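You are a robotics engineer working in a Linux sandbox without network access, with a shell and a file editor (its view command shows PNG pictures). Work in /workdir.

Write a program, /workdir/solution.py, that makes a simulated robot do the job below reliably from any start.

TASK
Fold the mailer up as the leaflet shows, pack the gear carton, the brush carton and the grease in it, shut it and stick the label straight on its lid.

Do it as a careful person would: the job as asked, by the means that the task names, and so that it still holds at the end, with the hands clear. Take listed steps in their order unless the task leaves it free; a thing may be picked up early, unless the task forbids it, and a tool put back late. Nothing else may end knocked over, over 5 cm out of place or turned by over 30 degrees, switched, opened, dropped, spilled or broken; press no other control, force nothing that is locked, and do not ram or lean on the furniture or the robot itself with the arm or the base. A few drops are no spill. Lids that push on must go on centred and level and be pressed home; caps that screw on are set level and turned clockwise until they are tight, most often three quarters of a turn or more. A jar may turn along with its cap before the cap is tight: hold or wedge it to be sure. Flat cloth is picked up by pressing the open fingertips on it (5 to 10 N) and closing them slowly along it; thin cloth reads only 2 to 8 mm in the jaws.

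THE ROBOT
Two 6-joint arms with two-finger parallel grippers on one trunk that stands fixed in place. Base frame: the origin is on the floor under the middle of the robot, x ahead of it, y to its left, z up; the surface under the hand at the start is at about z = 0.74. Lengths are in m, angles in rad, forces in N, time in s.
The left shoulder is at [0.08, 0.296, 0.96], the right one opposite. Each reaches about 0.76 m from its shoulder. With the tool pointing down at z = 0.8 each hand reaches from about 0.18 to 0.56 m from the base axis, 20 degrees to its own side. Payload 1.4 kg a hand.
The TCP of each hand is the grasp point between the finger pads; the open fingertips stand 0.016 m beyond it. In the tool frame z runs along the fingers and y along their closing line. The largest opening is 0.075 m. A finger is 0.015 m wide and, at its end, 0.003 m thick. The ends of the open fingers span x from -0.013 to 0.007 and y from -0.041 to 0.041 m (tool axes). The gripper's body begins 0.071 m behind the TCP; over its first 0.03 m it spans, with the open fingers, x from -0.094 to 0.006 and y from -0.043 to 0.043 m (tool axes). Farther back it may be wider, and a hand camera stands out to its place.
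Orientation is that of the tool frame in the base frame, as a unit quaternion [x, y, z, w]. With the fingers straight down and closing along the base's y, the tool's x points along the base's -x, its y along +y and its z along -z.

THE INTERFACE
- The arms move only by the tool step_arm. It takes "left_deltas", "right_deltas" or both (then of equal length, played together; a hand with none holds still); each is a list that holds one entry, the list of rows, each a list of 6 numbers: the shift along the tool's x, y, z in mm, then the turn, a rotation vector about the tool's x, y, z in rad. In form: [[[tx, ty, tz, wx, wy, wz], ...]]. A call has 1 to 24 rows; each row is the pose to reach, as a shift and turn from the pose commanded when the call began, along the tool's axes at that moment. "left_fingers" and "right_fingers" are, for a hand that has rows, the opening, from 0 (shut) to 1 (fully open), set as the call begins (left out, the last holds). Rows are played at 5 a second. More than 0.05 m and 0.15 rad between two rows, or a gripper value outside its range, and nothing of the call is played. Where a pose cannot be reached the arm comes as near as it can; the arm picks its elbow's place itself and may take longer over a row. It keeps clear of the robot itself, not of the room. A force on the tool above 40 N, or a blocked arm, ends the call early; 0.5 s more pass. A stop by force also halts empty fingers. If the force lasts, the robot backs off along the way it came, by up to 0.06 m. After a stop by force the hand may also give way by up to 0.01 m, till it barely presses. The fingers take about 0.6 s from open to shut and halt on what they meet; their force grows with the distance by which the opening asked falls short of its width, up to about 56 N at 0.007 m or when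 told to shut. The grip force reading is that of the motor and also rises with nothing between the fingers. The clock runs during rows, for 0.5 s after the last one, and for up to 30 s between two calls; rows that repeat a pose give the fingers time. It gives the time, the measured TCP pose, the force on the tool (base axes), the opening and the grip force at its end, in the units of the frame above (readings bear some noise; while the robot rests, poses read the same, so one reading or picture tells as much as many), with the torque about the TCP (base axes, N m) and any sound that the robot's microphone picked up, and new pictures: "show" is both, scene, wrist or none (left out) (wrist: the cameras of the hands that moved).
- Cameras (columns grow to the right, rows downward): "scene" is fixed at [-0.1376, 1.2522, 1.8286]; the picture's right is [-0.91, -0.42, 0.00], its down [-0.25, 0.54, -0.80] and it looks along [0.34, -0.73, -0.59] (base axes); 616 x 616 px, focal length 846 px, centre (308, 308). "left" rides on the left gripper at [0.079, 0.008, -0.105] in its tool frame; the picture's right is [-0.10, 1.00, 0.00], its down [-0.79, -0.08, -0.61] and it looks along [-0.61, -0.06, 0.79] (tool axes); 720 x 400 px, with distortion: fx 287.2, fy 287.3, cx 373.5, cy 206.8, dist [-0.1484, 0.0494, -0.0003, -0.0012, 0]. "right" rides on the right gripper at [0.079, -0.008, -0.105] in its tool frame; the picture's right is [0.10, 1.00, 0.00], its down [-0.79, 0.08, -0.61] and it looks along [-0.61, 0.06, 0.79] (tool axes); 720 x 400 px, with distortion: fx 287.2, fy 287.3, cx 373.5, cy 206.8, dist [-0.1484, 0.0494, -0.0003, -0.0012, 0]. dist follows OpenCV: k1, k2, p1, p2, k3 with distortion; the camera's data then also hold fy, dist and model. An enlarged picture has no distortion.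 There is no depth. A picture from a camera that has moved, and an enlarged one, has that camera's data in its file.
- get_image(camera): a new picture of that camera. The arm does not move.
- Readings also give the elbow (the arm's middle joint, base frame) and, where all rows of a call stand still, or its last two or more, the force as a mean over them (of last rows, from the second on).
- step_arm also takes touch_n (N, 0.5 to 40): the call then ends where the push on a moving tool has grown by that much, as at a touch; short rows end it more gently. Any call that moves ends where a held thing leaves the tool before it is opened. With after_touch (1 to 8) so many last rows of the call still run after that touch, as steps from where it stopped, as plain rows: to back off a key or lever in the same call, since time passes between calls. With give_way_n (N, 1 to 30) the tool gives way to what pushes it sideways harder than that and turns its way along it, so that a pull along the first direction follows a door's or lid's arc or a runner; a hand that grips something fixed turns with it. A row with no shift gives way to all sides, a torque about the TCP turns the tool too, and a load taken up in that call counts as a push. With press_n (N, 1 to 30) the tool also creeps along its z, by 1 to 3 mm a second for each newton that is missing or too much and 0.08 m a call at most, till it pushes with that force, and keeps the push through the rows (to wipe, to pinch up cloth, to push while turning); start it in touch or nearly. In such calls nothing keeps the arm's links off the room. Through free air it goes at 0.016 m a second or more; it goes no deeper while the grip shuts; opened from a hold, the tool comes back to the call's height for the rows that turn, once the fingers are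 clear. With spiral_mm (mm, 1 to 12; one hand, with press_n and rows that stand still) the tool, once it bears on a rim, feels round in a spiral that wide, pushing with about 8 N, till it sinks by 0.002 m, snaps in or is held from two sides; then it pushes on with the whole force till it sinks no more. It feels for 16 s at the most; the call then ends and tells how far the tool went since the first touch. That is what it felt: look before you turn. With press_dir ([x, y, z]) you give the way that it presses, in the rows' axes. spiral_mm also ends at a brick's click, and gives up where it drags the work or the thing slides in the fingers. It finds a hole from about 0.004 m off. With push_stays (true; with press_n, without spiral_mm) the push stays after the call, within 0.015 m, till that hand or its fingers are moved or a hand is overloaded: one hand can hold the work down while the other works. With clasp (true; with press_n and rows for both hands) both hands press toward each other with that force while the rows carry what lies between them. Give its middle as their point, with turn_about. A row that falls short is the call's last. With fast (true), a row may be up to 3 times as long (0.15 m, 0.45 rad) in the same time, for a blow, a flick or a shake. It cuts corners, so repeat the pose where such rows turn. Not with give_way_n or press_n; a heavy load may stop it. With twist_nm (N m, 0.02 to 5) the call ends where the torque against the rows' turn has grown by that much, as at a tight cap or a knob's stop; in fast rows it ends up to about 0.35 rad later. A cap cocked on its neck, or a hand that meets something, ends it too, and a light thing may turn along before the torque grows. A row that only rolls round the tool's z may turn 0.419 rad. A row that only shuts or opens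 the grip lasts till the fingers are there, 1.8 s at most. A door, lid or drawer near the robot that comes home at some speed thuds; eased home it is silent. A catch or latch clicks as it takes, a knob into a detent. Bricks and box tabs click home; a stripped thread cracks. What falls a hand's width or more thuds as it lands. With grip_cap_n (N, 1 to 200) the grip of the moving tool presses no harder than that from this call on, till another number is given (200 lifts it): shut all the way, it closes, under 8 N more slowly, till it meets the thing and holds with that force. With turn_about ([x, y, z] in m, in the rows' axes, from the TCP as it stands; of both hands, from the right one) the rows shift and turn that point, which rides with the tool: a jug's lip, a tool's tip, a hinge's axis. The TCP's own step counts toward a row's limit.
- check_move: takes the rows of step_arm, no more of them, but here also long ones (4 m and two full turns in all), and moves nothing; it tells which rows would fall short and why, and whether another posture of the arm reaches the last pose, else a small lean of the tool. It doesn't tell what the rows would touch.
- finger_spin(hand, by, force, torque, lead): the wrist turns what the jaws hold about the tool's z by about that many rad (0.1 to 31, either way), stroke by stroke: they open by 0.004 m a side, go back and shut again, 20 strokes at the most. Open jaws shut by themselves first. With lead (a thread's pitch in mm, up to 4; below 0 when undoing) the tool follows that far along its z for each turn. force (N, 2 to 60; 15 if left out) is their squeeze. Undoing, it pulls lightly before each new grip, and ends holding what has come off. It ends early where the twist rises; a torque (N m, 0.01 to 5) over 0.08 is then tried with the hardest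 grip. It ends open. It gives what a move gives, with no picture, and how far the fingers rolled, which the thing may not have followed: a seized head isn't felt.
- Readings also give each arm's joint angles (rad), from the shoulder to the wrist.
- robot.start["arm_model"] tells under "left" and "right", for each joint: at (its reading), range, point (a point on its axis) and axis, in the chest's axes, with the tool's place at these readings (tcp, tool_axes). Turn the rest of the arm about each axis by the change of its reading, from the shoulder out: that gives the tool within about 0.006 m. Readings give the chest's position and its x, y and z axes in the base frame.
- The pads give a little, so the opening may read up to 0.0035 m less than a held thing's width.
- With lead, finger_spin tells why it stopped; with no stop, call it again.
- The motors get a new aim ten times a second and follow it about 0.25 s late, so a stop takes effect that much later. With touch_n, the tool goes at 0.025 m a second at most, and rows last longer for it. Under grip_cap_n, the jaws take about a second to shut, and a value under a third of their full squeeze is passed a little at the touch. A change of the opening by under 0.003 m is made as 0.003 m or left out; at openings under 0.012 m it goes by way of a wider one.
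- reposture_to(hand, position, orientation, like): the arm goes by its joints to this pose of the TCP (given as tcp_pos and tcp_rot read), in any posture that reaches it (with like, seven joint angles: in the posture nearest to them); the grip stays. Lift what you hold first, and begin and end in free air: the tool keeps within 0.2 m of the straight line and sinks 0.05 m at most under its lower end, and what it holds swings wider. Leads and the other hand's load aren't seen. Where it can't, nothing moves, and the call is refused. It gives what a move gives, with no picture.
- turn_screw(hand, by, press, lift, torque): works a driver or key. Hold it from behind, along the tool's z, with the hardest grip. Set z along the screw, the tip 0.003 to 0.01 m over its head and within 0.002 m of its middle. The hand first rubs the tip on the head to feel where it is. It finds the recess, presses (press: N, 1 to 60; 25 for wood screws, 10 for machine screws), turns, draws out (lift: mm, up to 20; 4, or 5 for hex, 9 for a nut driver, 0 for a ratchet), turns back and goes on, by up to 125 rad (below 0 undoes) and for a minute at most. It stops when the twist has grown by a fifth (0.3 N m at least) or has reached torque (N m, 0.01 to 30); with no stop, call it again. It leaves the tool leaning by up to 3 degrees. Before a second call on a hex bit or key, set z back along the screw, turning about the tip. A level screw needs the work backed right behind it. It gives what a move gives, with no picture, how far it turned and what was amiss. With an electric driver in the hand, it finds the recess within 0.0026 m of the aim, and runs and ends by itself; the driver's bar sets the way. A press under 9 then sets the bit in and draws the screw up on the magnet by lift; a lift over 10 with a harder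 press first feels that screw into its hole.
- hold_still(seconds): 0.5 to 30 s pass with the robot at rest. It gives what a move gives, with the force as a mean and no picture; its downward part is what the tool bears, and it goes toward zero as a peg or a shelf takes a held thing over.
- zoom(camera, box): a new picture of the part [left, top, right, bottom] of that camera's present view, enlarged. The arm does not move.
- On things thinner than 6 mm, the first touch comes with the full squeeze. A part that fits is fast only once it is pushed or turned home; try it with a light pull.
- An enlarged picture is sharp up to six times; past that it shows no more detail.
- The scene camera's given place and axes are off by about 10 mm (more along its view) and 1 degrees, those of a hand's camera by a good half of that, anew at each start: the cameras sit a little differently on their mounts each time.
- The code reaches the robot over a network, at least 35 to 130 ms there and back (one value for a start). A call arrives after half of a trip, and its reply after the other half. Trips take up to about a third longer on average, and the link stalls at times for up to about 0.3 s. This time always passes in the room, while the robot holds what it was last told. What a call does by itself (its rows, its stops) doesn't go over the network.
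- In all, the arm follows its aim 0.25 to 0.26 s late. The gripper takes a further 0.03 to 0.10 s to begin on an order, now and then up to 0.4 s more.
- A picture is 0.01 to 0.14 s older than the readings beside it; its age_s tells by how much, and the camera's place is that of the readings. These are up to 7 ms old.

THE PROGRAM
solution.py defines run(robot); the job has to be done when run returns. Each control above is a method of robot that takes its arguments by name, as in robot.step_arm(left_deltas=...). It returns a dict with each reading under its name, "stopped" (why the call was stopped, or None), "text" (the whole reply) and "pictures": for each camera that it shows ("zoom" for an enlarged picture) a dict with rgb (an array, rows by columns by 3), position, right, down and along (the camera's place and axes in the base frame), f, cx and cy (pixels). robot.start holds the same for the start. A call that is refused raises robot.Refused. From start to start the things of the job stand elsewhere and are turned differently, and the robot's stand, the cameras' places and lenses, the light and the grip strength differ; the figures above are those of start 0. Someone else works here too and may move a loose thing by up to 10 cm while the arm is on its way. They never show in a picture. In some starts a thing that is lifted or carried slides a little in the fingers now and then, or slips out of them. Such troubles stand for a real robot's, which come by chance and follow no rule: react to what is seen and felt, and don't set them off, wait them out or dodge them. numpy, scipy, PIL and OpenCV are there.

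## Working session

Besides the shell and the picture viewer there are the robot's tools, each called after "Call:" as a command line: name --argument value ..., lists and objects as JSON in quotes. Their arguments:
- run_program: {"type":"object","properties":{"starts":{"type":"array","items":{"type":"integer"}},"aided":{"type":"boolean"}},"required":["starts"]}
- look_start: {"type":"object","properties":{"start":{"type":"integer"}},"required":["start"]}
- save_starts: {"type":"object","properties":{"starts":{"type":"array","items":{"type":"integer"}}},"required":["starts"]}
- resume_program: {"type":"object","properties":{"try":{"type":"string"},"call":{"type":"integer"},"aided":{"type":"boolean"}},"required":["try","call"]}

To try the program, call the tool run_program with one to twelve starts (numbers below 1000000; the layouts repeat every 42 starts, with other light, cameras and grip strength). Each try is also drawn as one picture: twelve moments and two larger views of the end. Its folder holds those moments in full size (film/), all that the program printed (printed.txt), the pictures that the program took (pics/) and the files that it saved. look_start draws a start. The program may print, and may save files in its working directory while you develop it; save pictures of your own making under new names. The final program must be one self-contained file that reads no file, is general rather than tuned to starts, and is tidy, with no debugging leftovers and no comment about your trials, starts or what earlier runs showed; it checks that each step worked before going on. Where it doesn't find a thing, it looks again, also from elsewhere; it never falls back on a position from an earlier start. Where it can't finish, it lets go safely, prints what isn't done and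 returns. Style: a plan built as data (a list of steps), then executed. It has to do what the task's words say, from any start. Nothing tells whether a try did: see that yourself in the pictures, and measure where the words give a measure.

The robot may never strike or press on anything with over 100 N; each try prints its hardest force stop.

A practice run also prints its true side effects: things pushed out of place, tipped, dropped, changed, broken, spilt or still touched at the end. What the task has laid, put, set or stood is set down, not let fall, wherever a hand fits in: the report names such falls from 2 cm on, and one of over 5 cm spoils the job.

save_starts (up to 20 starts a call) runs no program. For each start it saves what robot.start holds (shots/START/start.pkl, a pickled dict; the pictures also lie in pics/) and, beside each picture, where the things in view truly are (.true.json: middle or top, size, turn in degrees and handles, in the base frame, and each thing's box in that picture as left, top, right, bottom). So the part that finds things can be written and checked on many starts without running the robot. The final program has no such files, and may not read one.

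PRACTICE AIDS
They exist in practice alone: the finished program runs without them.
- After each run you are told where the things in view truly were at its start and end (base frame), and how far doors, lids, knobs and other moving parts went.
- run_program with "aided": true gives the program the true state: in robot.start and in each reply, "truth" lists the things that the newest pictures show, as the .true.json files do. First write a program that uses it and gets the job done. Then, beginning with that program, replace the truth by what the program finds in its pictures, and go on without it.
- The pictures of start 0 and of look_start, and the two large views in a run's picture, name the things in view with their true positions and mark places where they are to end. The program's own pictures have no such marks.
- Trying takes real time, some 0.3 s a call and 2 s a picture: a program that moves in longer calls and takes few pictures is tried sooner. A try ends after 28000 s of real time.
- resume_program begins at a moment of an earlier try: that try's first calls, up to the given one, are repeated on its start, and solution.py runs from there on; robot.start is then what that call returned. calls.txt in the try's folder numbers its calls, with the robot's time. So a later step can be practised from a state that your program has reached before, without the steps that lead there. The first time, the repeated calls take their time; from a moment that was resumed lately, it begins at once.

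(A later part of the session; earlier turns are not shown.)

```bash
cd /workdir; cat src/m_job.py src/n_survey.py
```

```text
# ---------------------------------------------------------------- the robot at work

def apart(a, b):
    """How far two poses on the bench differ, a turn counting as its sweep at 0.15 m."""
    return max(np.linalg.norm((a - b)[:2, 3]), 0.15 * abs(wrap(heading(a) - heading(b))))


Cargo = namedtuple("Cargo", "name grasp origin")
BOX_INSIDE = np.mgrid[-80:81:4, -48:49:4, 16:17].reshape(3, -1).T * MM


class Job:
    """What the robot knows of the bench, and its means to look and to act."""

    def __init__(self, robot):
        self.rig = Rig(robot)
        self.scene_view = View(robot.start["pictures"]["scene"])
        self.survey = Survey(self.rig.arms, self.scene_view.frame)
        self.room = Room(self.rig.arms)
        self.pilot = Pilot(self.rig, self.room, self.scene_view.frame[:3, 3])
        self.berths, self.grip, self.anchor, self.cargo, self.packed, self.locked = {}, None, None, None, set(), set()

    # ---- looking

    def camera_pose(self, camera):
        return self.survey.scene if camera == "scene" else self.rig.arms[camera].tip @ self.rig.arms[camera].camera

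    def look(self, camera):
        view = self.rig.look(camera)
        view.frame, view.camera = self.camera_pose(camera), camera
        return view

    def zoom(self, points):
        """An enlarged scene picture of these points."""
        side = self.scene_view.rgb.shape[0]
        pixels = np.nan_to_num(self.scene_view.project(points, self.survey.scene))
        half = np.clip(np.ptp(pixels, axis=0).max() / 2 + 12, side / 10, side / 2 - 1)
        middle = np.clip((pixels.min(0) + pixels.max(0)) / 2, half, side - half)
        view = self.rig.zoom("scene", np.r_[middle - half, middle + half])
        view.frame, view.camera = self.survey.scene @ inverse(self.survey.given) @ view.frame, "scene"
        return view

    def look_at(self, name, points, nearest=0.22, farthest=0.36, tried=()):
        self.fly(name, self.pilot.vantage(name, points, nearest, farthest, tried), 0.0, rest=2)
        return self.look(name)

    def card_points(self, creases=()):
        """Points on the mailer, more of them on what these creases swing."""
        frames = panel_frames(self.room.angles)
        return np.vstack([apply(self.room.box @ frames[name], CARD_POINTS[name][::24 if name in creases else 90])
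                          for name in PANELS])

    def sightings(self, *views):
        balls = np.vstack([self.pilot.bulk(name)[0] for name in HANDS]).astype(float)
        return [Sighting(view, balls, 2.5 if view.camera in self.holders else 1.0) for view in views]

    def measure(self, sightings, creases=()):
        """Fit the mailer to some pictures, searching all round if it has been moved; returns the fit if it is sound."""
        room = self.room
        fit = MailerFit(sightings, room.box, room.angles, creases, self.locked)
        if not fit.sound:
            sightings = sightings + self.sightings(self.look("scene"))
            fit = max([fit] + [MailerFit(sightings, box, room.angles, creases, self.locked)
                               for box in likely_places(sightings, room.box, room.angles)], key=lambda fit: fit.score)
        if fit.sound:
            room.box, room.angles = fit.flat, fit.angles
            return fit

    def inspect(self, name, creases=()):
        """Measure the mailer, and above all these creases, with a free hand's camera and the others.
        What doesn't show well is looked at again from elsewhere."""
        sightings, eyes, unseen, fit = [], [], creases, None
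        for _ in range(3):
            points = self.card_points(unseen)
            view = self.look_at(name, points, tried=eyes)
            eyes.append(view.frame[:3, 3])
            sightings = sightings[:1] * bool(fit) + self.sightings(view, self.zoom(points), *map(self.look, self.holders))
            fit = self.measure(sightings, creases)
            unseen = fit.unseen(creases) if fit else creases
            if fit and (not unseen or len(eyes) > 1):
                break
        if not fit:
            raise Failed("the mailer can't be made out")

    def notice(self, name, view):
        """Look for an item or the label in a picture, near its last place first."""
        kind, room = KINDS[name], self.room
        last = room.items[name].frame if name in room.items else room.label if name == "label" else None
        place = None if last is None else spot(view, kind, last[:2, 3] - 0.06, last[:2, 3] + 0.06)
        if place is None:
            place = spot(view, kind, (0.18, -0.6), (0.78, 0.6))
        if place is None:
            return False
        if name == "label":
            place = place @ flat_pose(0, 0, np.pi * (place[0, 1] < 0))
            room.label = place @ pose([0, -LABEL_LENGTH / 2, kind.size[2]])
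            room.feeder = Thing(place @ pose([0, 0.0425, 0]), (0.12, 0.118, 0.075))
        else:
            turned = 0.0 if last is None else heading(last) - heading(place)
            turned = turned if kind.ring is not None else np.pi * round(turned / np.pi)
            room.items[name] = Thing(place @ flat_pose(0, 0, turned), kind.size)
        return True

    def find(self, name):
        """Search for an item or the label: at its last place, from the scene camera, then all over the bench."""
        known = self.room.label if name == "label" else self.room.items[name].frame if name in self.room.items else None
        side = self.rig.arms[LABELLER if name == "label" else PACKER].side

        def from_hand(place):
            return self.look_at(HANDS[int(place[1] < 0)], place + _disc(140, 0)[::2], 0.25, 0.42)

        def from_scene():
            for hand in HANDS:
                self.park(hand)
            self.rig.wait(0.5)
            return self.look("scene")

        looks = [partial(from_hand, known[:3, 3])] * 2 if known is not None else []
        looks += [from_scene] + [partial(from_hand, np.array([x, y * side, BENCH + 0.03]))
                                 for y in (0.4, 0.15, -0.1, -0.35) for x in (0.32, 0.56)]
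        for look in looks:
            with suppress(Failed):
                if self.notice(name, look()):
                    return
        raise Failed(f"the {name} is nowhere to be seen")

    # ---- moving

    @property
    def holders(self):
        return [self.grip.cast.hand(role) for role in self.grip.hold.roles] if self.grip else []

    def park(self, name):
        if name not in self.berths:
            self.berths[name] = self.pilot.berth(name)
        if np.abs(self.rig.arms[name].aim - self.berths[name]).max() > 0.05:
            self.pilot.fly(name, self.berths[name], 0.0, rest=0)

    def make_way(self, name, tips):
        """Park the other hand if it is idle and in the way of these poses."""
        other = other_hand(name)
        q = self.rig.arms[name].linkage.joints(np.array(tips))
        if other not in self.holders and (ball_gaps(self.pilot.bulk(name, q, 0.04), self.pilot.bulk(other)) < 0.03).any():
            self.park(other)

    def fly(self, name, goal, width=None, rest=0):
        self.make_way(name, [blend(self.rig.arms[name].aim, goal, 0.5), goal])
        self.pilot.fly(name, goal, width, rest)

    def play(self, moves, frame=None):
        """Play moves given in a frame: the box's unless told otherwise, and for a hand that holds on, its anchor."""
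        frame, clicks = self.room.box if frame is None else frame, self.rig.clicks
        frames = {name: self.anchor if name in self.holders and self.grip.hold is not BACKSTOP else frame for name in HANDS}
        movers = [name for name in HANDS if any(name in move.paths for move in moves)]
        if len(movers) == 1:
            self.make_way(movers[0], [frames[movers[0]] @ tip for move in moves for tip, _ in move.paths[movers[0]]])
        arrived = set(self.holders)
        for move in moves:
            if move.clicks and self.rig.clicks >= clicks + move.clicks:
                continue
            paths = {name: [(frames[name] @ tip, frames[name][:3, :3] @ push) for tip, push in path]
                     for name, path in move.paths.items()}
            for name in [name for name in paths if name not in arrived]:
                arrived.add(name)
                if np.abs(self.rig.arms[name].aim - paths[name][0][0]).max() > 0.05:
                    self.pilot.fly(name, paths[name][0][0], move.fingers.get(name))
            self.rig.move(paths, move.pace, move.fingers, **move.options)
            self.room.angles = {**self.room.angles, **move.card}
            for name, path in paths.items():
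                self.verify(name, move, *path[-1])
                if move.taps:
                    frames[name] = self.room.box = self.feel(name, path[-1][0], move.taps) @ frames[name]
            if move.dwell:
                self.rig.wait(move.dwell)

    def verify(self, name, move, tip, push):
        arm = self.rig.arms[name]
        if move.exact:
            self.rig.settle(name, tip, push)
        if move.firm and name not in self.holders and np.linalg.norm((arm.aim - arm.tip)[:3, 3]) > 0.012:
            raise Failed(f"the {name} hand slid off")
        if move.span and not move.span[0] < arm.width < move.span[1]:
            raise Failed(f"the {name} hand has no proper grip")

    def feel(self, name, over, offsets):
        """Tap the card at these offsets ahead of a pose till the fingertips sink into slots; returns the shift to there."""
        arm, heights = self.rig.arms[name], []
        for offset in offsets:
            shift = pose(-unit(over[:3, 0] * [1, 1, 0]) * offset * MM)
            down = raised(shift @ over, -3)
            self.rig.move({name: [shift @ over, shift @ over, down, (down, press(4))]}, 0.005, rest=2)
            heights.append(arm.tip[2, 3])
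            if heights[-1] < np.median(heights[:-1] or heights) - 1 * MM:
                return shift
            self.rig.move({name: [down, shift @ over]}, 0.005, rest=0)
        raise Failed(f"the {name} hand doesn't find the slots")

    def approach(self, name, moves):
        """Go to where a hand's moves begin and look at the mailer from there, since someone may have moved it."""
        first = next(move for move in moves if name in move.paths)
        for _ in range(3):
            seen = self.room.box
            self.fly(name, seen @ first.paths[name][0][0], 0.0, rest=2)
            if not self.measure(self.sightings(self.look(name), self.zoom(self.card_points()))):
                self.inspect(name)
            if apart(seen, self.room.box) < 0.015:
                break

    def take(self, grip):
        if grip == self.grip:
            return
        self.leave()
        if grip.hold:
            cast, hold = grip
            self.approach(cast.hand(HOLDER), cast.moves(hold.take(cast.angles(self.room.angles))))
            self.play(cast.moves(hold.take(cast.angles(self.room.angles))))
            self.grip, self.anchor = grip, self.room.box

    def leave(self):
        if self.grip:
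            self.play(self.grip.cast.moves(self.grip.hold.leave(self.grip.cast.angles(self.room.angles))))
            self.grip = None

    def carry(self, leg):
        """Take the mailer along a leg of its route, and correct what it then is off by."""
        cast, hold = leg.grip
        self.take(leg.grip)
        if WORKER not in hold.roles:
            self.park(cast.worker)
        for boxes in (leg.boxes[1:], leg.boxes[-1:]):
            mirror = MIRROR if cast.side < 0 else np.eye(4)
            shifts = [inverse(self.anchor) @ box @ inverse(self.room.box) @ self.anchor for box in boxes]
            self.play(cast.moves([hold.carry([mirror @ shift @ mirror for shift in shifts])]))
            self.anchor, self.room.box = self.anchor @ shifts[-1], boxes[-1]
            self.play(cast.moves(hold.take(self.room.angles)[-1:]))
            if WORKER in hold.roles:
                self.leave()
            self.inspect(cast.worker)
            if self.grip is None or apart(self.room.box, boxes[-1]) < 0.006:
                break

    def pick_up(self, name, choose):
        """Hover over an item till it is seen to lie still, then lift it. Choose gives a grasp and what goes with it."""
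        for _ in range(4):
            grasp, rest = choose()
            planned, cast = self.room.items[name].frame, Cast(grasp.hand, 1)
            self.play(cast.moves([hover_move(grasp.tip, grasp.width)]), planned @ grasp.skew)
            if not self.notice(name, self.look(grasp.hand)):
                self.find(name)
            elif apart(planned, self.room.items[name].frame) < 0.02:
                place = self.room.items[name].frame @ grasp.skew
                self.play(cast.moves(pick_moves(grasp.tip, grasp.width)), place)
                self.pilot.loads[grasp.hand], self.cargo = ITEM_LOAD, Cargo(name, grasp, place)
                del self.room.items[name]
                return rest
        raise Failed(f"the {name} doesn't lie where it was seen")

    def unload(self):
        self.pilot.loads[self.cargo.grasp.hand], self.cargo = NO_LOAD, None

    def put_on_bench(self, place):
        name, grasp, _ = self.cargo
        self.play(Cast(grasp.hand, 1).moves(put_moves(grasp.tip, grasp.width, 35)), place)
        self.unload()
        self.room.items[name] = Thing(place, KINDS[name].size)

    def set_aside(self, name, box, angles, sweeps):
        self.leave()
        self.put_on_bench(self.pick_up(name, partial(side_place, self.room, name, box, angles, sweeps)))

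    def locate(self, name):
        """Find out where an item that has left the hand has got to: into the box, or else onto the bench."""
        inside, eyes = apply(self.room.box, BOX_INSIDE), []
        for _ in range(2 if len(self.locked) == 2 * len(LOCKED) else 0):
            view = self.look_at(min(HANDS, key=self.pilot.distance_to_box), inside[::23], 0.2, 0.3, eyes)
            eyes.append(view.frame[:3, 3])
            if KINDS[name].shows(view.colours(view.project(inside)[None])).sum() > 18:
                self.packed.add(name)
                return
        self.find(name)
        if (np.abs(apply(inverse(self.room.box), self.room.items[name].frame[:3, 3])) < BOX_INSIDE.max(0))[:2].all() and eyes:
            self.packed.add(name)
            del self.room.items[name]

    # ---- after a setback

    def lift_clear(self, name):
        """Take the load off a hand that is near something, open it unless it carries, and lift it."""
        arm = self.rig.arms[name]
        if self.pilot.gaps(name, arm.posture[None], arm.width)[0] < 0.02:
            width = min(arm.width + 0.018, 0.075) if arm.width > 0.0005 else 0.0
            with suppress(Failed):
                self.rig.move({name: arm.tip}, fingers={} if len(self.pilot.loads[name]) else {name: width}, grip_cap_n=200, rest=2)
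            way = UP if len(self.pilot.loads[name]) else unit(UP - arm.aim[:3, 2])
            for _ in range(3):
                with suppress(Failed):
                    self.rig.move({name: pose(0.025 * way) @ arm.aim}, 0.013, rest=0)

    def let_go(self):
        """Free both hands: the mailer is set down, and an item that is still in the fingers goes back to its place."""
        if self.cargo:
            arm = self.rig.arms[self.cargo.grasp.hand]
            if arm.width < self.cargo.grasp.width + 0.004:
                self.rig.move({arm.name: arm.aim}, fingers={arm.name: 0.0}, grip_cap_n=18, rest=6)
            if not 0.012 < arm.width < self.cargo.grasp.width + 0.004:
                self.unload()
        holder = self.grip.cast.hand(HOLDER) if self.grip and WORKER not in self.grip.hold.roles else None
        for name in HANDS:
            if name != holder:
                self.lift_clear(name)
        if holder:
            held = self.rig.arms[holder].aim @ inverse(self.grip.cast.tip(self.grip.hold.tip))
            if held[2, 2] > 0.98 and apart(held, self.anchor) > 0.02:
                self.anchor = self.room.box = flat_pose(*held[:2, 3], heading(held), self.anchor[2, 3])
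            try:
                self.leave()
            except Failed:
                self.lift_clear(holder)
        self.grip = None
        if self.cargo:
            self.put_on_bench(self.cargo.origin)

    def take_stock(self, creases):
        """Look the mailer over, and find any item that has gone astray."""
        self.inspect(min((name for name in HANDS if not len(self.pilot.loads[name])), key=self.pilot.distance_to_box), creases)
        for name in ITEMS:
            if name not in self.room.items and name not in self.packed:
                self.locate(name)


# ---------------------------------------------------------------- getting to know the bench and the arms

def sight_blank(job, view, camera):
    """If a picture shows the flat blank, add it to the survey; returns how far from its known place it seemed."""
    survey = job.survey
    found = lock_on_blank(view, view.frame, survey.blank() if survey.places else None)
    if not found:
        return None
    seen = view.frame @ inverse(found[0])
    if not survey.places:
        survey.new_place(seen)
    off = apart(seen, survey.blank())
    if camera == "scene" and off > 0.005 and any(sighting[0] == "scene" for sighting in survey.sightings):
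        survey.new_place(seen)
    elif camera != "scene" and off > 0.02 and len(survey.sightings) > 3:
        sight_blank(job, job.look("scene"), "scene")
    survey.add(camera, *found)
    survey.solve()
    job.room.box = survey.blank()
    return off


def find_blank(job):
    """Find the flat blank in the first pictures, park the hands and look again."""
    views = {camera: View(picture) for camera, picture in job.rig.robot.start["pictures"].items()}
    for camera in ("scene",) + HANDS:
        sight_blank(job, views[camera], camera)
    job.pilot.ceiling = BENCH + 0.06
    for name in HANDS:
        job.park(name)
    job.rig.wait(0.5)
    sight_blank(job, job.look("scene"), "scene")
    for name in HANDS * 2:
        if job.room.box is None:
            sight_blank(job, job.look_at(name, [0.4, 0, BENCH] + _disc(400, 0), 0.3, 0.42), name)
    if job.room.box is None:
        raise Failed("the mailer is nowhere to be seen")
    sight_blank(job, job.zoom(job.card_points()), "scene")


def note_limits(job, views):
    edge, leaflet = bench_limits(views)
    job.room.edge = edge or TRUNK[0].frame[0, 3] + TRUNK[0].half[0] + 0.02
    job.room.leaflet = leaflet or Thing(job.room.box @ flat_pose(0, 0, -heading(job.room.box)) @ pose([0.38, 0, 0]), (0.15, 0.7, 0.3))


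def calibrate(job, name, pictures=12):
    """Look at the blank from the postures that tell most about an arm's errors; returns the pictures."""
    arm, random, count = job.rig.arms[name], job.pilot.random, 2500
    places = random.uniform([0.24, -0.08, 0.83], [0.52, 0.26, 0.90], (count, 3)) * [1, arm.side, 1]
    radials = np.degrees(np.arctan2(*(places[:, :2] - arm.linkage.foot).T[::-1]))
    stances = random.uniform([-100, 0, -140], [100, 50, 140], (count, 3)) + radials[:, None] * [1, 0, 1]
    tips = np.array([pose(place, tool_axes(*stance)) for place, stance in zip(places, stances)])
    tips = tips[in_wrist_view(tips @ arm.camera, apply(job.room.box, RIM_POINTS[::4])).mean(1) > 0.5]
    tips, postures = job.pilot.usable(name, tips, 0.025, 120)
    slopes = [arm.camera_model(q)[1] / np.array([6e-4] * 3 + [1.5e-3] * 3)[:, None] for q in postures]
    first, views, used = HANDS.index(name) * len(ERROR_MEAN), [], np.zeros(len(tips), bool)
    while len(views) < pictures and used.sum() < min(len(tips), 2 * pictures):
        covariance = job.survey.covariance[first:, first:][:len(ERROR_MEAN), :len(ERROR_MEAN)]
        gains = np.array([np.linalg.slogdet(np.eye(6) + slope @ covariance @ slope.T)[1] for slope in slopes])
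        k = (gains - 0.3 * job.pilot.effort(name, postures) - 99 * used).argmax()
        used[k] = True
        with suppress(Failed):
            job.fly(name, tips[k], 0.0, rest=2)
            view = job.look(name)
            if sight_blank(job, view, name) is not None:
                view.frame = job.camera_pose(name)
                views.append(view)
    job.park(name)
    return views


def get_ready(job):
    """Measure the bench, the arms' errors and the places of all things."""
    find_blank(job)
    note_limits(job, [job.look("scene")])
    views = [view for name in HANDS for view in calibrate(job, name)[-5:]]
    job.rig.wait(0.5)
    views.append(job.look("scene"))
    sight_blank(job, views[-1], "scene")
    note_limits(job, views)
    missing = [name for name in KINDS if not job.notice(name, views[-1])]
    for name in sorted(missing, key=lambda name: name != "label"):
        job.find(name)
    job.pilot.ceiling = BENCH
```

```bash
cd /workdir; cat src/f_hand.py src/h_rehearse.py
```

```text
# ---------------------------------------------------------------- moves at the box
# One hand works and the other holds. Moves are written for the box's right side, in mm in the box frame with
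# z above the bench; a Cast gives them to the real hands and mirrors them for the left side.

WORKER, HOLDER = "worker", "holder"
CORNER = (6, 0)
ON_CARD = (0.0005, 0.007)
MIRROR = np.diag([-1.0, 1, 1, 1])


class Move:
    """Paths of the hands, with the pace and the options to play them by. Card and lean tell how the mailer is
    folded and tilted at their end; span is the opening that a good grip then reads. An exact move is corrected
    till it arrives, a firm one must meet resistance, and one with clicks is left out once so many were heard.
    Taps are the offsets at which the fingertips then feel for the floor's slots."""

    def __init__(self, paths, pace=0.03, fingers=None, card=None, lean=None, dwell=0.0,
                 exact=False, firm=False, span=None, clicks=None, taps=(), **options):
        self.paths = {name: waypoints(path) for name, path in paths.items()}
        self.pace, self.fingers, self.card, self.lean, self.dwell = pace, fingers or {}, card or {}, lean, dwell
        self.exact, self.firm, self.span, self.clicks, self.taps, self.options = exact, firm, span, clicks, taps, options


class Cast(namedtuple("Cast", "worker side")):
    """The hand that works, and whether the moves are played as written (1) or mirrored (-1)."""

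    def hand(self, role):
        return self.worker if role == WORKER else other_hand(self.worker)

    def angles(self, angles):
        swap = {"left": "right", "right": "left"} if self.side < 0 else {}
        return {" ".join(swap.get(word, word) for word in name.split()): angle for name, angle in angles.items()}

    def tip(self, tip):
        return tip if self.side > 0 else MIRROR @ tip @ np.diag([1.0, -1, 1, 1])

    def moves(self, moves):
        cast = [copy(move) for move in moves]
        for move in cast:
            move.paths = {self.hand(role): [(self.tip(tip), push * [self.side, 1, 1]) for tip, push in path]
                          for role, path in move.paths.items()}
            move.fingers = {self.hand(role): width for role, width in move.fingers.items()}
            move.card = self.angles(move.card)
        return cast


CASTS = [Cast(hand, side) for hand in HANDS for side in (1, -1)]


def _shut_fingers():
    """Points on the shut fingers in the fingertip frame."""
    sections = np.array([(0, -5, 6, 2.5), (30, -36, 8, 6), (48, -52, 8, 14), (66, -95, 8, 24), (87, -95, 8, 24)])
    points = []
    for up in np.r_[0:30:1.5, 30:88:4]:
        x0, x1, thick = (np.interp(up, sections[:, 0], sections[:, k]) for k in (1, 2, 3))
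        points += [(x, y, -up) for x in np.linspace(x0, x1, 4) for y in (0, thick, -thick)]
    return np.array(points) * MM


SHUT_FINGERS = _shut_fingers()


def hand_axes(facing, pitch=0.0, roll=0.0):
    """Tool axes in the box frame. Facing 0 looks to the back, 90 to the left; pitch leans the fingertips
    the way the hand faces, roll to the left of that."""
    upright = turn(UP * (90 + facing) * DEG) @ np.diag([-1.0, 1.0, -1.0])
    return upright @ turn([-roll * DEG, 0, 0]) @ turn([0, -pitch * DEG, 0])


def hand_at(x, y, z, axes, point=(0, 0)):
    """Fingertip pose in the box frame that puts this point of the fingertips at the place."""
    return pose(np.array([x, y, z]) * MM - UP * CARD / 2, hand_axes(*axes)) @ pose([-point[0] * MM, -point[1] * MM, 0])


def behind(frame, panel, spot, edge, axes):
    """Fingertip pose at which the shut fingers touch a panel's outer face. The tips aim at a spot of the flat
    pattern, or nearer to the edge beyond it where the edge would else meet the fingers high up."""
    for x, y in np.linspace(spot, edge, 30):
        tip = pose(apply(frame, [x * MM, y * MM, 0]), hand_axes(*axes))
        points = apply(inverse(frame) @ tip, SHUT_FINGERS)
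        depth = np.where(_inside(PANELS[panel][3], points[:, :2] / MM), points[:, 2], -1.0)
        if SHUT_FINGERS[depth.argmax(), 2] > -23 * MM:
            break
    tip[:3, 3] -= frame[:3, 2] * (depth.max() + CARD / 2)
    return tip


def shifted(tip, x, y, z):
    return pose(np.array([x, y, z]) * MM) @ tip


def raised(tip, rise):
    return shifted(tip, 0, 0, rise)


def press(newtons):
    return np.array([0.0, 0.0, -newtons])


def slack(path):
    return [tip for tip, _ in path]


def spring_back(peak):
    """The angle that a crease keeps after being folded to this one."""
    return 0.6 * (peak - 8)


def tilted(y, angle):
    """The box tilted about a line on the bench that runs across it."""
    return hinge(np.array([0, y * MM, -CARD / 2]), [1, 0, 0], angle * DEG)


def arc(angles, crease, contact, first, last, force=0.0, grip=0.0):
    """Path that folds a crease from one angle to another by pushing on a panel.
    While the panel is low, a push toward the crease keeps its edge from sliding down the finger."""
    panel, spot, edge, stances = contact
    path = []
    for angle in np.linspace(first, last, int(np.ceil(abs(last - first) / 8)) + 1):
        frame = panel_frames({**angles, crease: angle})[panel]
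        axes = [np.interp(angle, list(stances), values) for values in zip(*stances.values())]
        inward = np.cross(frame[:3, :3] @ np.r_[PANELS[crease][2], 0], frame[:3, 2])
        push = force * frame[:3, 2] + grip * max(np.cos(angle * DEG), 0) * inward
        path.append((behind(frame, panel, spot, edge, axes), push))
    return path


# ---------------------------------------------------------------- ways to hold the mailer

class Hold:
    """Take and leave give a hold's moves; effort is its cost to the router when it's taken just to carry."""
    roles, effort, tip = (HOLDER,), 1.0, None

    def carry(self, shifts):
        """Take the mailer through these shifts of its frame, just off the bench."""
        path = [raised(shift @ self.tip, 6) for shift in [np.eye(4)] + shifts]
        return Move({HOLDER: path + [shifts[-1] @ self.tip]}, 0.012, carrying=True)


class Bridge(Hold):
    """A pinch on the floor's card between two slots, with the fingertips' corners in the slots."""
    effort, span = 1.5, (0.031, 0.037)

    def __init__(self, x):
        self.tip = hand_at(x + 0.8, 0, 0.5, (-90, 32, 0), CORNER)

    def take(self, angles):
        down = raised(self.tip, 1.5)
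        return [Move({HOLDER: [raised(down, 70), raised(down, 8)]}, fingers={HOLDER: 0.048}, grip_cap_n=200),
                Move({HOLDER: raised(down, 3)}, 0.004, taps=(-5, 0.7, 2.2, -0.8, 3.7, -2.3, 5.2, 1.4)),
                Move({HOLDER: (down, press(5))}, fingers={HOLDER: 0.0}, span=self.span, grip_cap_n=30, rest=8),
                Move({HOLDER: self.tip})]

    def leave(self, angles):
        return [Move({HOLDER: self.tip}, fingers={HOLDER: 0.05}, grip_cap_n=200, rest=2),
                Move({HOLDER: [raised(self.tip, 10), raised(self.tip, 70)]}, 0.02)]


class Pin(Hold):
    """Both fingertips press the card on the bench; the press builds up in stages."""

    def __init__(self, tip, width):
        self.tip, self.width = tip, width

    def take(self, angles):
        return [Move({HOLDER: [raised(self.tip, 80), raised(self.tip, 8)]}, fingers={HOLDER: self.width}, grip_cap_n=200),
                Move({HOLDER: self.tip}, 0.006, rest=0)] \
            + [Move({HOLDER: (self.tip, press(force))}, 0.006, firm=True) for force in (5, 10, 15)]

    def leave(self, angles):
        return [Move({HOLDER: [self.tip, raised(self.tip, 8)]}, 0.006), Move({HOLDER: raised(self.tip, 80)})]


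class WallPinch(Hold):
    """A pinch on the front wall, which stands the box firmly on the bench."""
    effort = 0.8
    tip = hand_at(-52, -HALF_DEPTH, 37, (-90, 30, 0))

    def take(self, angles):
        over = shifted(self.tip, 0, -50 * np.cos(angles["front"] * DEG), 0)
        return [Move({HOLDER: [raised(over, 80), raised(over, 30)]}, fingers={HOLDER: 0.032}, grip_cap_n=200),
                Move({HOLDER: over}, 0.01),
                Move({HOLDER: [blend(over, self.tip, 0.5), self.tip]}, 0.002, {HOLDER: 0.0}, {"front": 90}, span=ON_CARD, rest=4),
                Move({HOLDER: (self.tip, press(8))}, 0.005)]

    def leave(self, angles):
        return [Move({HOLDER: self.tip}), Move({HOLDER: self.tip}, fingers={HOLDER: 0.028}, rest=2),
                Move({HOLDER: [raised(self.tip, 30), raised(self.tip, 80)]}, 0.02)]


class TuckPinch(Hold):
    """A pinch on the tuck flap of the upright lid."""
    tip = hand_at(-35, HALF_DEPTH, 190, (-90, 35, 0))

    def bent(self, bend):
        return self.riding({"back": 90, "lid": -bend / 8, "tuck": bend})

    def riding(self, angles):
        return panel_frames(angles)["tuck"] @ inverse(panel_frames({"back": 90})["tuck"]) @ self.tip

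    def take(self, angles):
        over = pose(self.riding(angles)[:3, 3], self.tip[:3, :3])
        return [Move({HOLDER: [shifted(over, -50, 0, 35), shifted(over, -25, 0, 15)]}, fingers={HOLDER: 0.05}, grip_cap_n=200),
                Move({HOLDER: over}, 0.012),
                Move({HOLDER: [blend(over, self.tip, 0.5), self.tip]}, 0.004, {HOLDER: 0.0}, {"lid": 0, "tuck": 0},
                     span=ON_CARD, rest=4),
                Move({HOLDER: (self.tip, press(4))}, 0.005)]

    def leave(self, angles):
        tip = self.bent(angles["tuck"] if angles["tuck"] > 15 else 0)
        return [Move({HOLDER: tip}, 0.012), Move({HOLDER: tip}, fingers={HOLDER: 0.03}, rest=2),
                Move({HOLDER: [tip @ pose([0, 0, -0.06]), shifted(tip, -90, -40, 30)]}, 0.02)]


class Backstop(Hold):
    """A finger behind the back wall, so that the box can be pushed from the front."""
    tip = hand_at(0, HALF_DEPTH + 7, 30, (-90, 30, 0), (0, -21))

    def take(self, angles):
        way = [shifted(self.tip, -150, 15, 90), shifted(self.tip, -40, 15, 30), shifted(self.tip, 0, 8, 0)]
        return [Move({HOLDER: way}, 0.02, {HOLDER: 0.042}, grip_cap_n=200), Move({HOLDER: self.tip}, 0.004)]

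    def leave(self, angles):
        return [Move({HOLDER: [shifted(self.tip, 0, 12, 10), shifted(self.tip, -150, 15, 90)]}, 0.02)]

    def bracing(self, path):
        """The worker's path, with the holder pushing back from behind the box."""
        path = waypoints(path)
        return {WORKER: path, HOLDER: [(self.tip, np.array([0, -push[1], 0])) for _, push in path]}


class Clasp(Hold):
    """Both hands' shut fingers on the ends of the closed box, to slide it."""
    roles = (WORKER, HOLDER)
    tip = hand_at(97.5, 0, 22, (0, 20, 22))

    def paths(self, stages):
        """Both hands' paths through stages of (the box's shift, mm out, mm up, squeeze)."""
        return {role: [(shift @ cast.tip(shifted(self.tip, out, 0, up)), shift[:3, 0] * -cast.side * squeeze)
                       for shift, out, up, squeeze in stages]
                for role, cast in ((WORKER, Cast("right", 1)), (HOLDER, Cast("left", -1)))}

    def take(self, angles):
        return [Move(self.paths([(np.eye(4), 25, 60, 0), (np.eye(4), 12, 0, 0)]), 0.02, {WORKER: 0.0, HOLDER: 0.0}),
                Move(self.paths([(np.eye(4), 0, 0, 0), (np.eye(4), 0, 0, 4)]), 0.005)]

    def carry(self, shifts):
        return Move(self.paths([(shift, 0, 0, 4) for shift in shifts]), 0.008)

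    def leave(self, angles):
        return [Move(self.paths([(np.eye(4), 0, 0, 0), (np.eye(4), 15, 0, 0), (np.eye(4), 25, 60, 0)]), 0.012)]


BRIDGES = [Bridge(86), Bridge(-86)]
FLOOR_PIN = Pin(hand_at(-30, 29, 3, (-90, 35, 0), CORNER), 0.044)
FLAP_PIN = Pin(hand_at(-190, 0, 3, (0, 15, 0), CORNER), 0.036)
WALL_PINCH, TUCK_PINCH, BACKSTOP, CLASP = WallPinch(), TuckPinch(), Backstop(), Clasp()


# ---------------------------------------------------------------- rehearsing moves
# A margin is the least clearance (m) that moves keep from everything, joints' ends included; below 0 they can't be made.

AMPLE = 0.022
FLOOR_CORNERS = np.array([(x, y, 0) for x in (-80, 80) for y in (-52, 52)]) * MM


def _card_points(spacing=6.0):
    points = {}
    for name, (*_, outline) in PANELS.items():
        low, high = np.min(outline, 0), np.max(outline, 0)
        grid = np.mgrid[low[0] + 3:high[0]:spacing, low[1] + 3:high[1]:spacing].reshape(2, -1).T
        flat = np.vstack([grid[_inside(outline, grid)], outline, _edge_samples(outline, 4.0)[0]])
        points[name] = np.c_[flat, np.zeros(len(flat))] * MM
    return points


CARD_POINTS = _card_points()


def card_blocks(angles, box=np.eye(4)):
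    return [Block(box @ frame, CARD_POINTS[name].min(0) - UP * CARD / 2, CARD_POINTS[name].max(0) + UP * CARD / 2)
            for name, frame in panel_frames(angles).items()]


def penalty(margin):
    return np.where(margin > 0, (1 - np.minimum(margin, AMPLE) / AMPLE) ** 2, np.inf)


class Thing:
    """Something on the bench, with its frame in the middle of its underside."""

    def __init__(self, frame, size):
        self.frame, self.size = frame, np.array(size)

    @property
    def block(self):
        return Block(self.frame, self.size * [-0.5, -0.5, 0], self.size * [0.5, 0.5, 1])

    @property
    def outline(self):
        corners = np.array([(-1, -1), (1, -1), (1, 1), (-1, 1)]) * self.size[:2] / 2
        points = np.vstack([corners, _edge_samples(corners, 0.015)[0]])
        return apply(self.frame, np.c_[points, np.zeros(len(points))])


class Stand:
    """The robot's column, which card that juts out over the bench's edge can meet."""
    size = np.array([0.17, 0.17, 0.05])
    outline = np.array([(0.088 * np.cos(angle), 0.088 * np.sin(angle), BENCH) for angle in np.linspace(-1.6, 1.6, 17)])


class Room:
    """The arms and what stands round them."""

    def __init__(self, arms):
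        self.arms = arms
        self.edge, self.leaflet, self.feeder, self.label, self.items = 0.0, None, None, None, {}
        self.box, self.angles = None, {name: 0.0 for name in CREASES}

    @property
    def blocks(self):
        blocks = TRUNK + ([self.feeder.block] if self.feeder else [])
        if self.leaflet:
            depth, length, height = self.leaflet.size
            foot = self.leaflet.frame @ pose([-depth / 2, 0, 0], turn([0, 20 * DEG, 0]))
            blocks = blocks + [Block(foot, (0, -length / 2, 0), (depth, length / 2, height))]
        return blocks

    @property
    def fixtures(self):
        return [thing for thing in (self.feeder, self.leaflet, Stand) if thing]

    @property
    def loose_blocks(self):
        card = card_blocks(self.angles, self.box) if self.box is not None else []
        return [block for block in card if block.top > BENCH + 0.008] + [item.block for item in self.items.values()]

    def gaps(self, balls):
        """How clear of the room an arm stands; the fingers may come down to the bench."""
        above = (balls[:, :ARM_BALLS + len(PALM), 2] - balls[:, :ARM_BALLS + len(PALM), 3]).min(1) - BENCH + 0.008
        return np.minimum(least_gaps(self.blocks, balls[:, 2:]), above)

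    def postures(self, name, tips):
        """Joints for fingertip poses, with their margin to the joints' ends."""
        arm = self.arms[name]
        q = arm.linkage.joints(tips)
        return q, 0.15 * (arm.linkage.leeway(q - arm.errors[:6]) - 0.07)


class Rehearsal:
    """Moves laid out as snapshots, to be tried with the box at many places at once."""
    CELL, HALF = 0.003, 130

    def __init__(self, moves, angles=None, support=FLOOR_CORNERS):
        self.shots, self.support, self.fields, self.start, self.grace = [], [support], {}, angles, 0.0
        tips, widths, lean = {}, {}, np.eye(4)
        for move in moves:
            count = max(len(path) for path in move.paths.values())
            widths, before, leant = {**widths, **move.fingers}, angles, lean
            angles, lean = angles and {**angles, **move.card}, lean if move.lean is None else move.lean
            for k in range(count):
                share = (k + 1) / count
                tips = {**tips, **{name: path[min(k, len(path) - 1)][0] for name, path in move.paths.items()}}
                if self.differs(tips, 0.008 if k == count - 1 else 0.025):
                    shape = angles and {name: before[name] + share * (angles[name] - before[name]) for name in angles}
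                    self.shots.append((tips, widths, shape, blend(leant, lean, share)))
            self.support += [tip[:3, 3] for path in move.paths.values() for tip, push in path if tip[2, 3] < 0.01 and push[2] < -4]
        self.support, self.end = np.vstack(self.support), angles

    def differs(self, tips, least):
        last = self.shots[-1][0] if self.shots else {}
        return any(name not in last or np.abs(tip - last[name]).max(0) @ [0.04, 0.04, 0.04, 1] > least for name, tip in tips.items())

    def margins(self, room, boxes):
        """The margins with the box frame at each of these poses, loose things aside."""
        margin = ((boxes[:, 0, :3] @ self.support.T).min(1) + boxes[:, 0, 3] - room.edge + 0.012) if self.end else np.ones(len(boxes))
        shots = [self.shots[k] for k in sorted(range(len(self.shots)), key=lambda k: k % 4)]
        tests = [partial(self.reach_margins, room, shot[0]) for shot in shots]
        tests += [partial(self.footprint_margins, thing) for thing in room.fixtures if self.end]
        for test in tests + [partial(self.bulk_margins, room, *shot) for shot in shots]:
            alive = np.flatnonzero(margin > 0)
            if len(alive):
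                margin[alive] = np.minimum(margin[alive], test(boxes[alive]))
        return margin

    @staticmethod
    def reach_margins(room, tips, boxes):
        return np.min([room.postures(name, boxes @ tip)[1] for name, tip in tips.items()], 0)

    @staticmethod
    def bulk_margins(room, tips, widths, shape, lean, boxes):
        blocks = [block for block in card_blocks(shape, lean) if block.top > 0.03] if shape else []
        gaps, arms = [], []
        for name, tip in tips.items():
            linkage = room.arms[name].linkage
            balls = linkage.balls(linkage.joints(boxes @ tip), hand_balls(widths.get(name, 0.0)))
            wrist = balls[:, 4:ARM_BALLS].copy()
            wrist[..., :3] = (wrist[..., :3] - boxes[:, None, :3, 3]) @ boxes[:, :3, :3]
            gaps += [room.gaps(balls), least_gaps(blocks, wrist)]
            arms.append(balls[:, 3:])
        if len(arms) == 2:
            gaps += [ball_gaps(a[:, :ARM_BALLS - 3], b) for a, b in (arms, arms[::-1])]
        return np.min(gaps, 0)

    def footprint_margins(self, thing, boxes):
        """Margins between a thing on the bench and all that the card and the hands sweep at its height."""
        height = min(thing.size[2], 0.08) + 0.008
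        key = round(height, 2)
        if key not in self.fields:
            free = np.ones((2 * self.HALF,) * 2, np.uint8)
            for tips, widths, shape, lean in self.shots:
                for name, frame in (panel_frames(shape) if shape else {}).items():
                    points = apply(lean @ frame, CARD_POINTS[name])
                    free[self.cells(*points[points[:, 2] < height, :2].T)] = 0
                for name, tip in tips.items():
                    balls = placed(hand_balls(widths.get(name, 0.0)), tip[None, :3, 3], tip[None, :3, :3])[0]
                    balls = balls[balls[:, 2] - balls[:, 3] < height]
                    for row, column, radius in zip(*self.cells(*balls[:, :2].T), balls[:, 3] / self.CELL + 1.5):
                        cv2.circle(free, (int(column), int(row)), int(radius), 0, -1)
            free = cv2.morphologyEx(free, cv2.MORPH_OPEN, np.ones((3, 3), np.uint8))
            self.fields[key] = (cv2.distanceTransform(free, cv2.DIST_L2, 5) - 1.5) * self.CELL
        places = (thing.outline @ [1, 1j, 0] - (boxes[:, :2, 3] @ [1, 1j])[:, None]) * (boxes[:, 0, :2] @ [1, 1j])[:, None]
        return self.fields[key][self.cells(places.real, places.imag)].min(1) + self.grace

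    def excuse(self, room):
        """Let the mailer come as near to the fixtures as it already lies."""
        self.grace = np.clip(0.004 - min(self.footprint_margins(thing, room.box[None])[0] for thing in room.fixtures), 0, 0.012)

    def cells(self, x, y):
        return tuple(np.clip(v / self.CELL + self.HALF + 0.5, 0, 2 * self.HALF - 1).astype(int) for v in (y, x))
```

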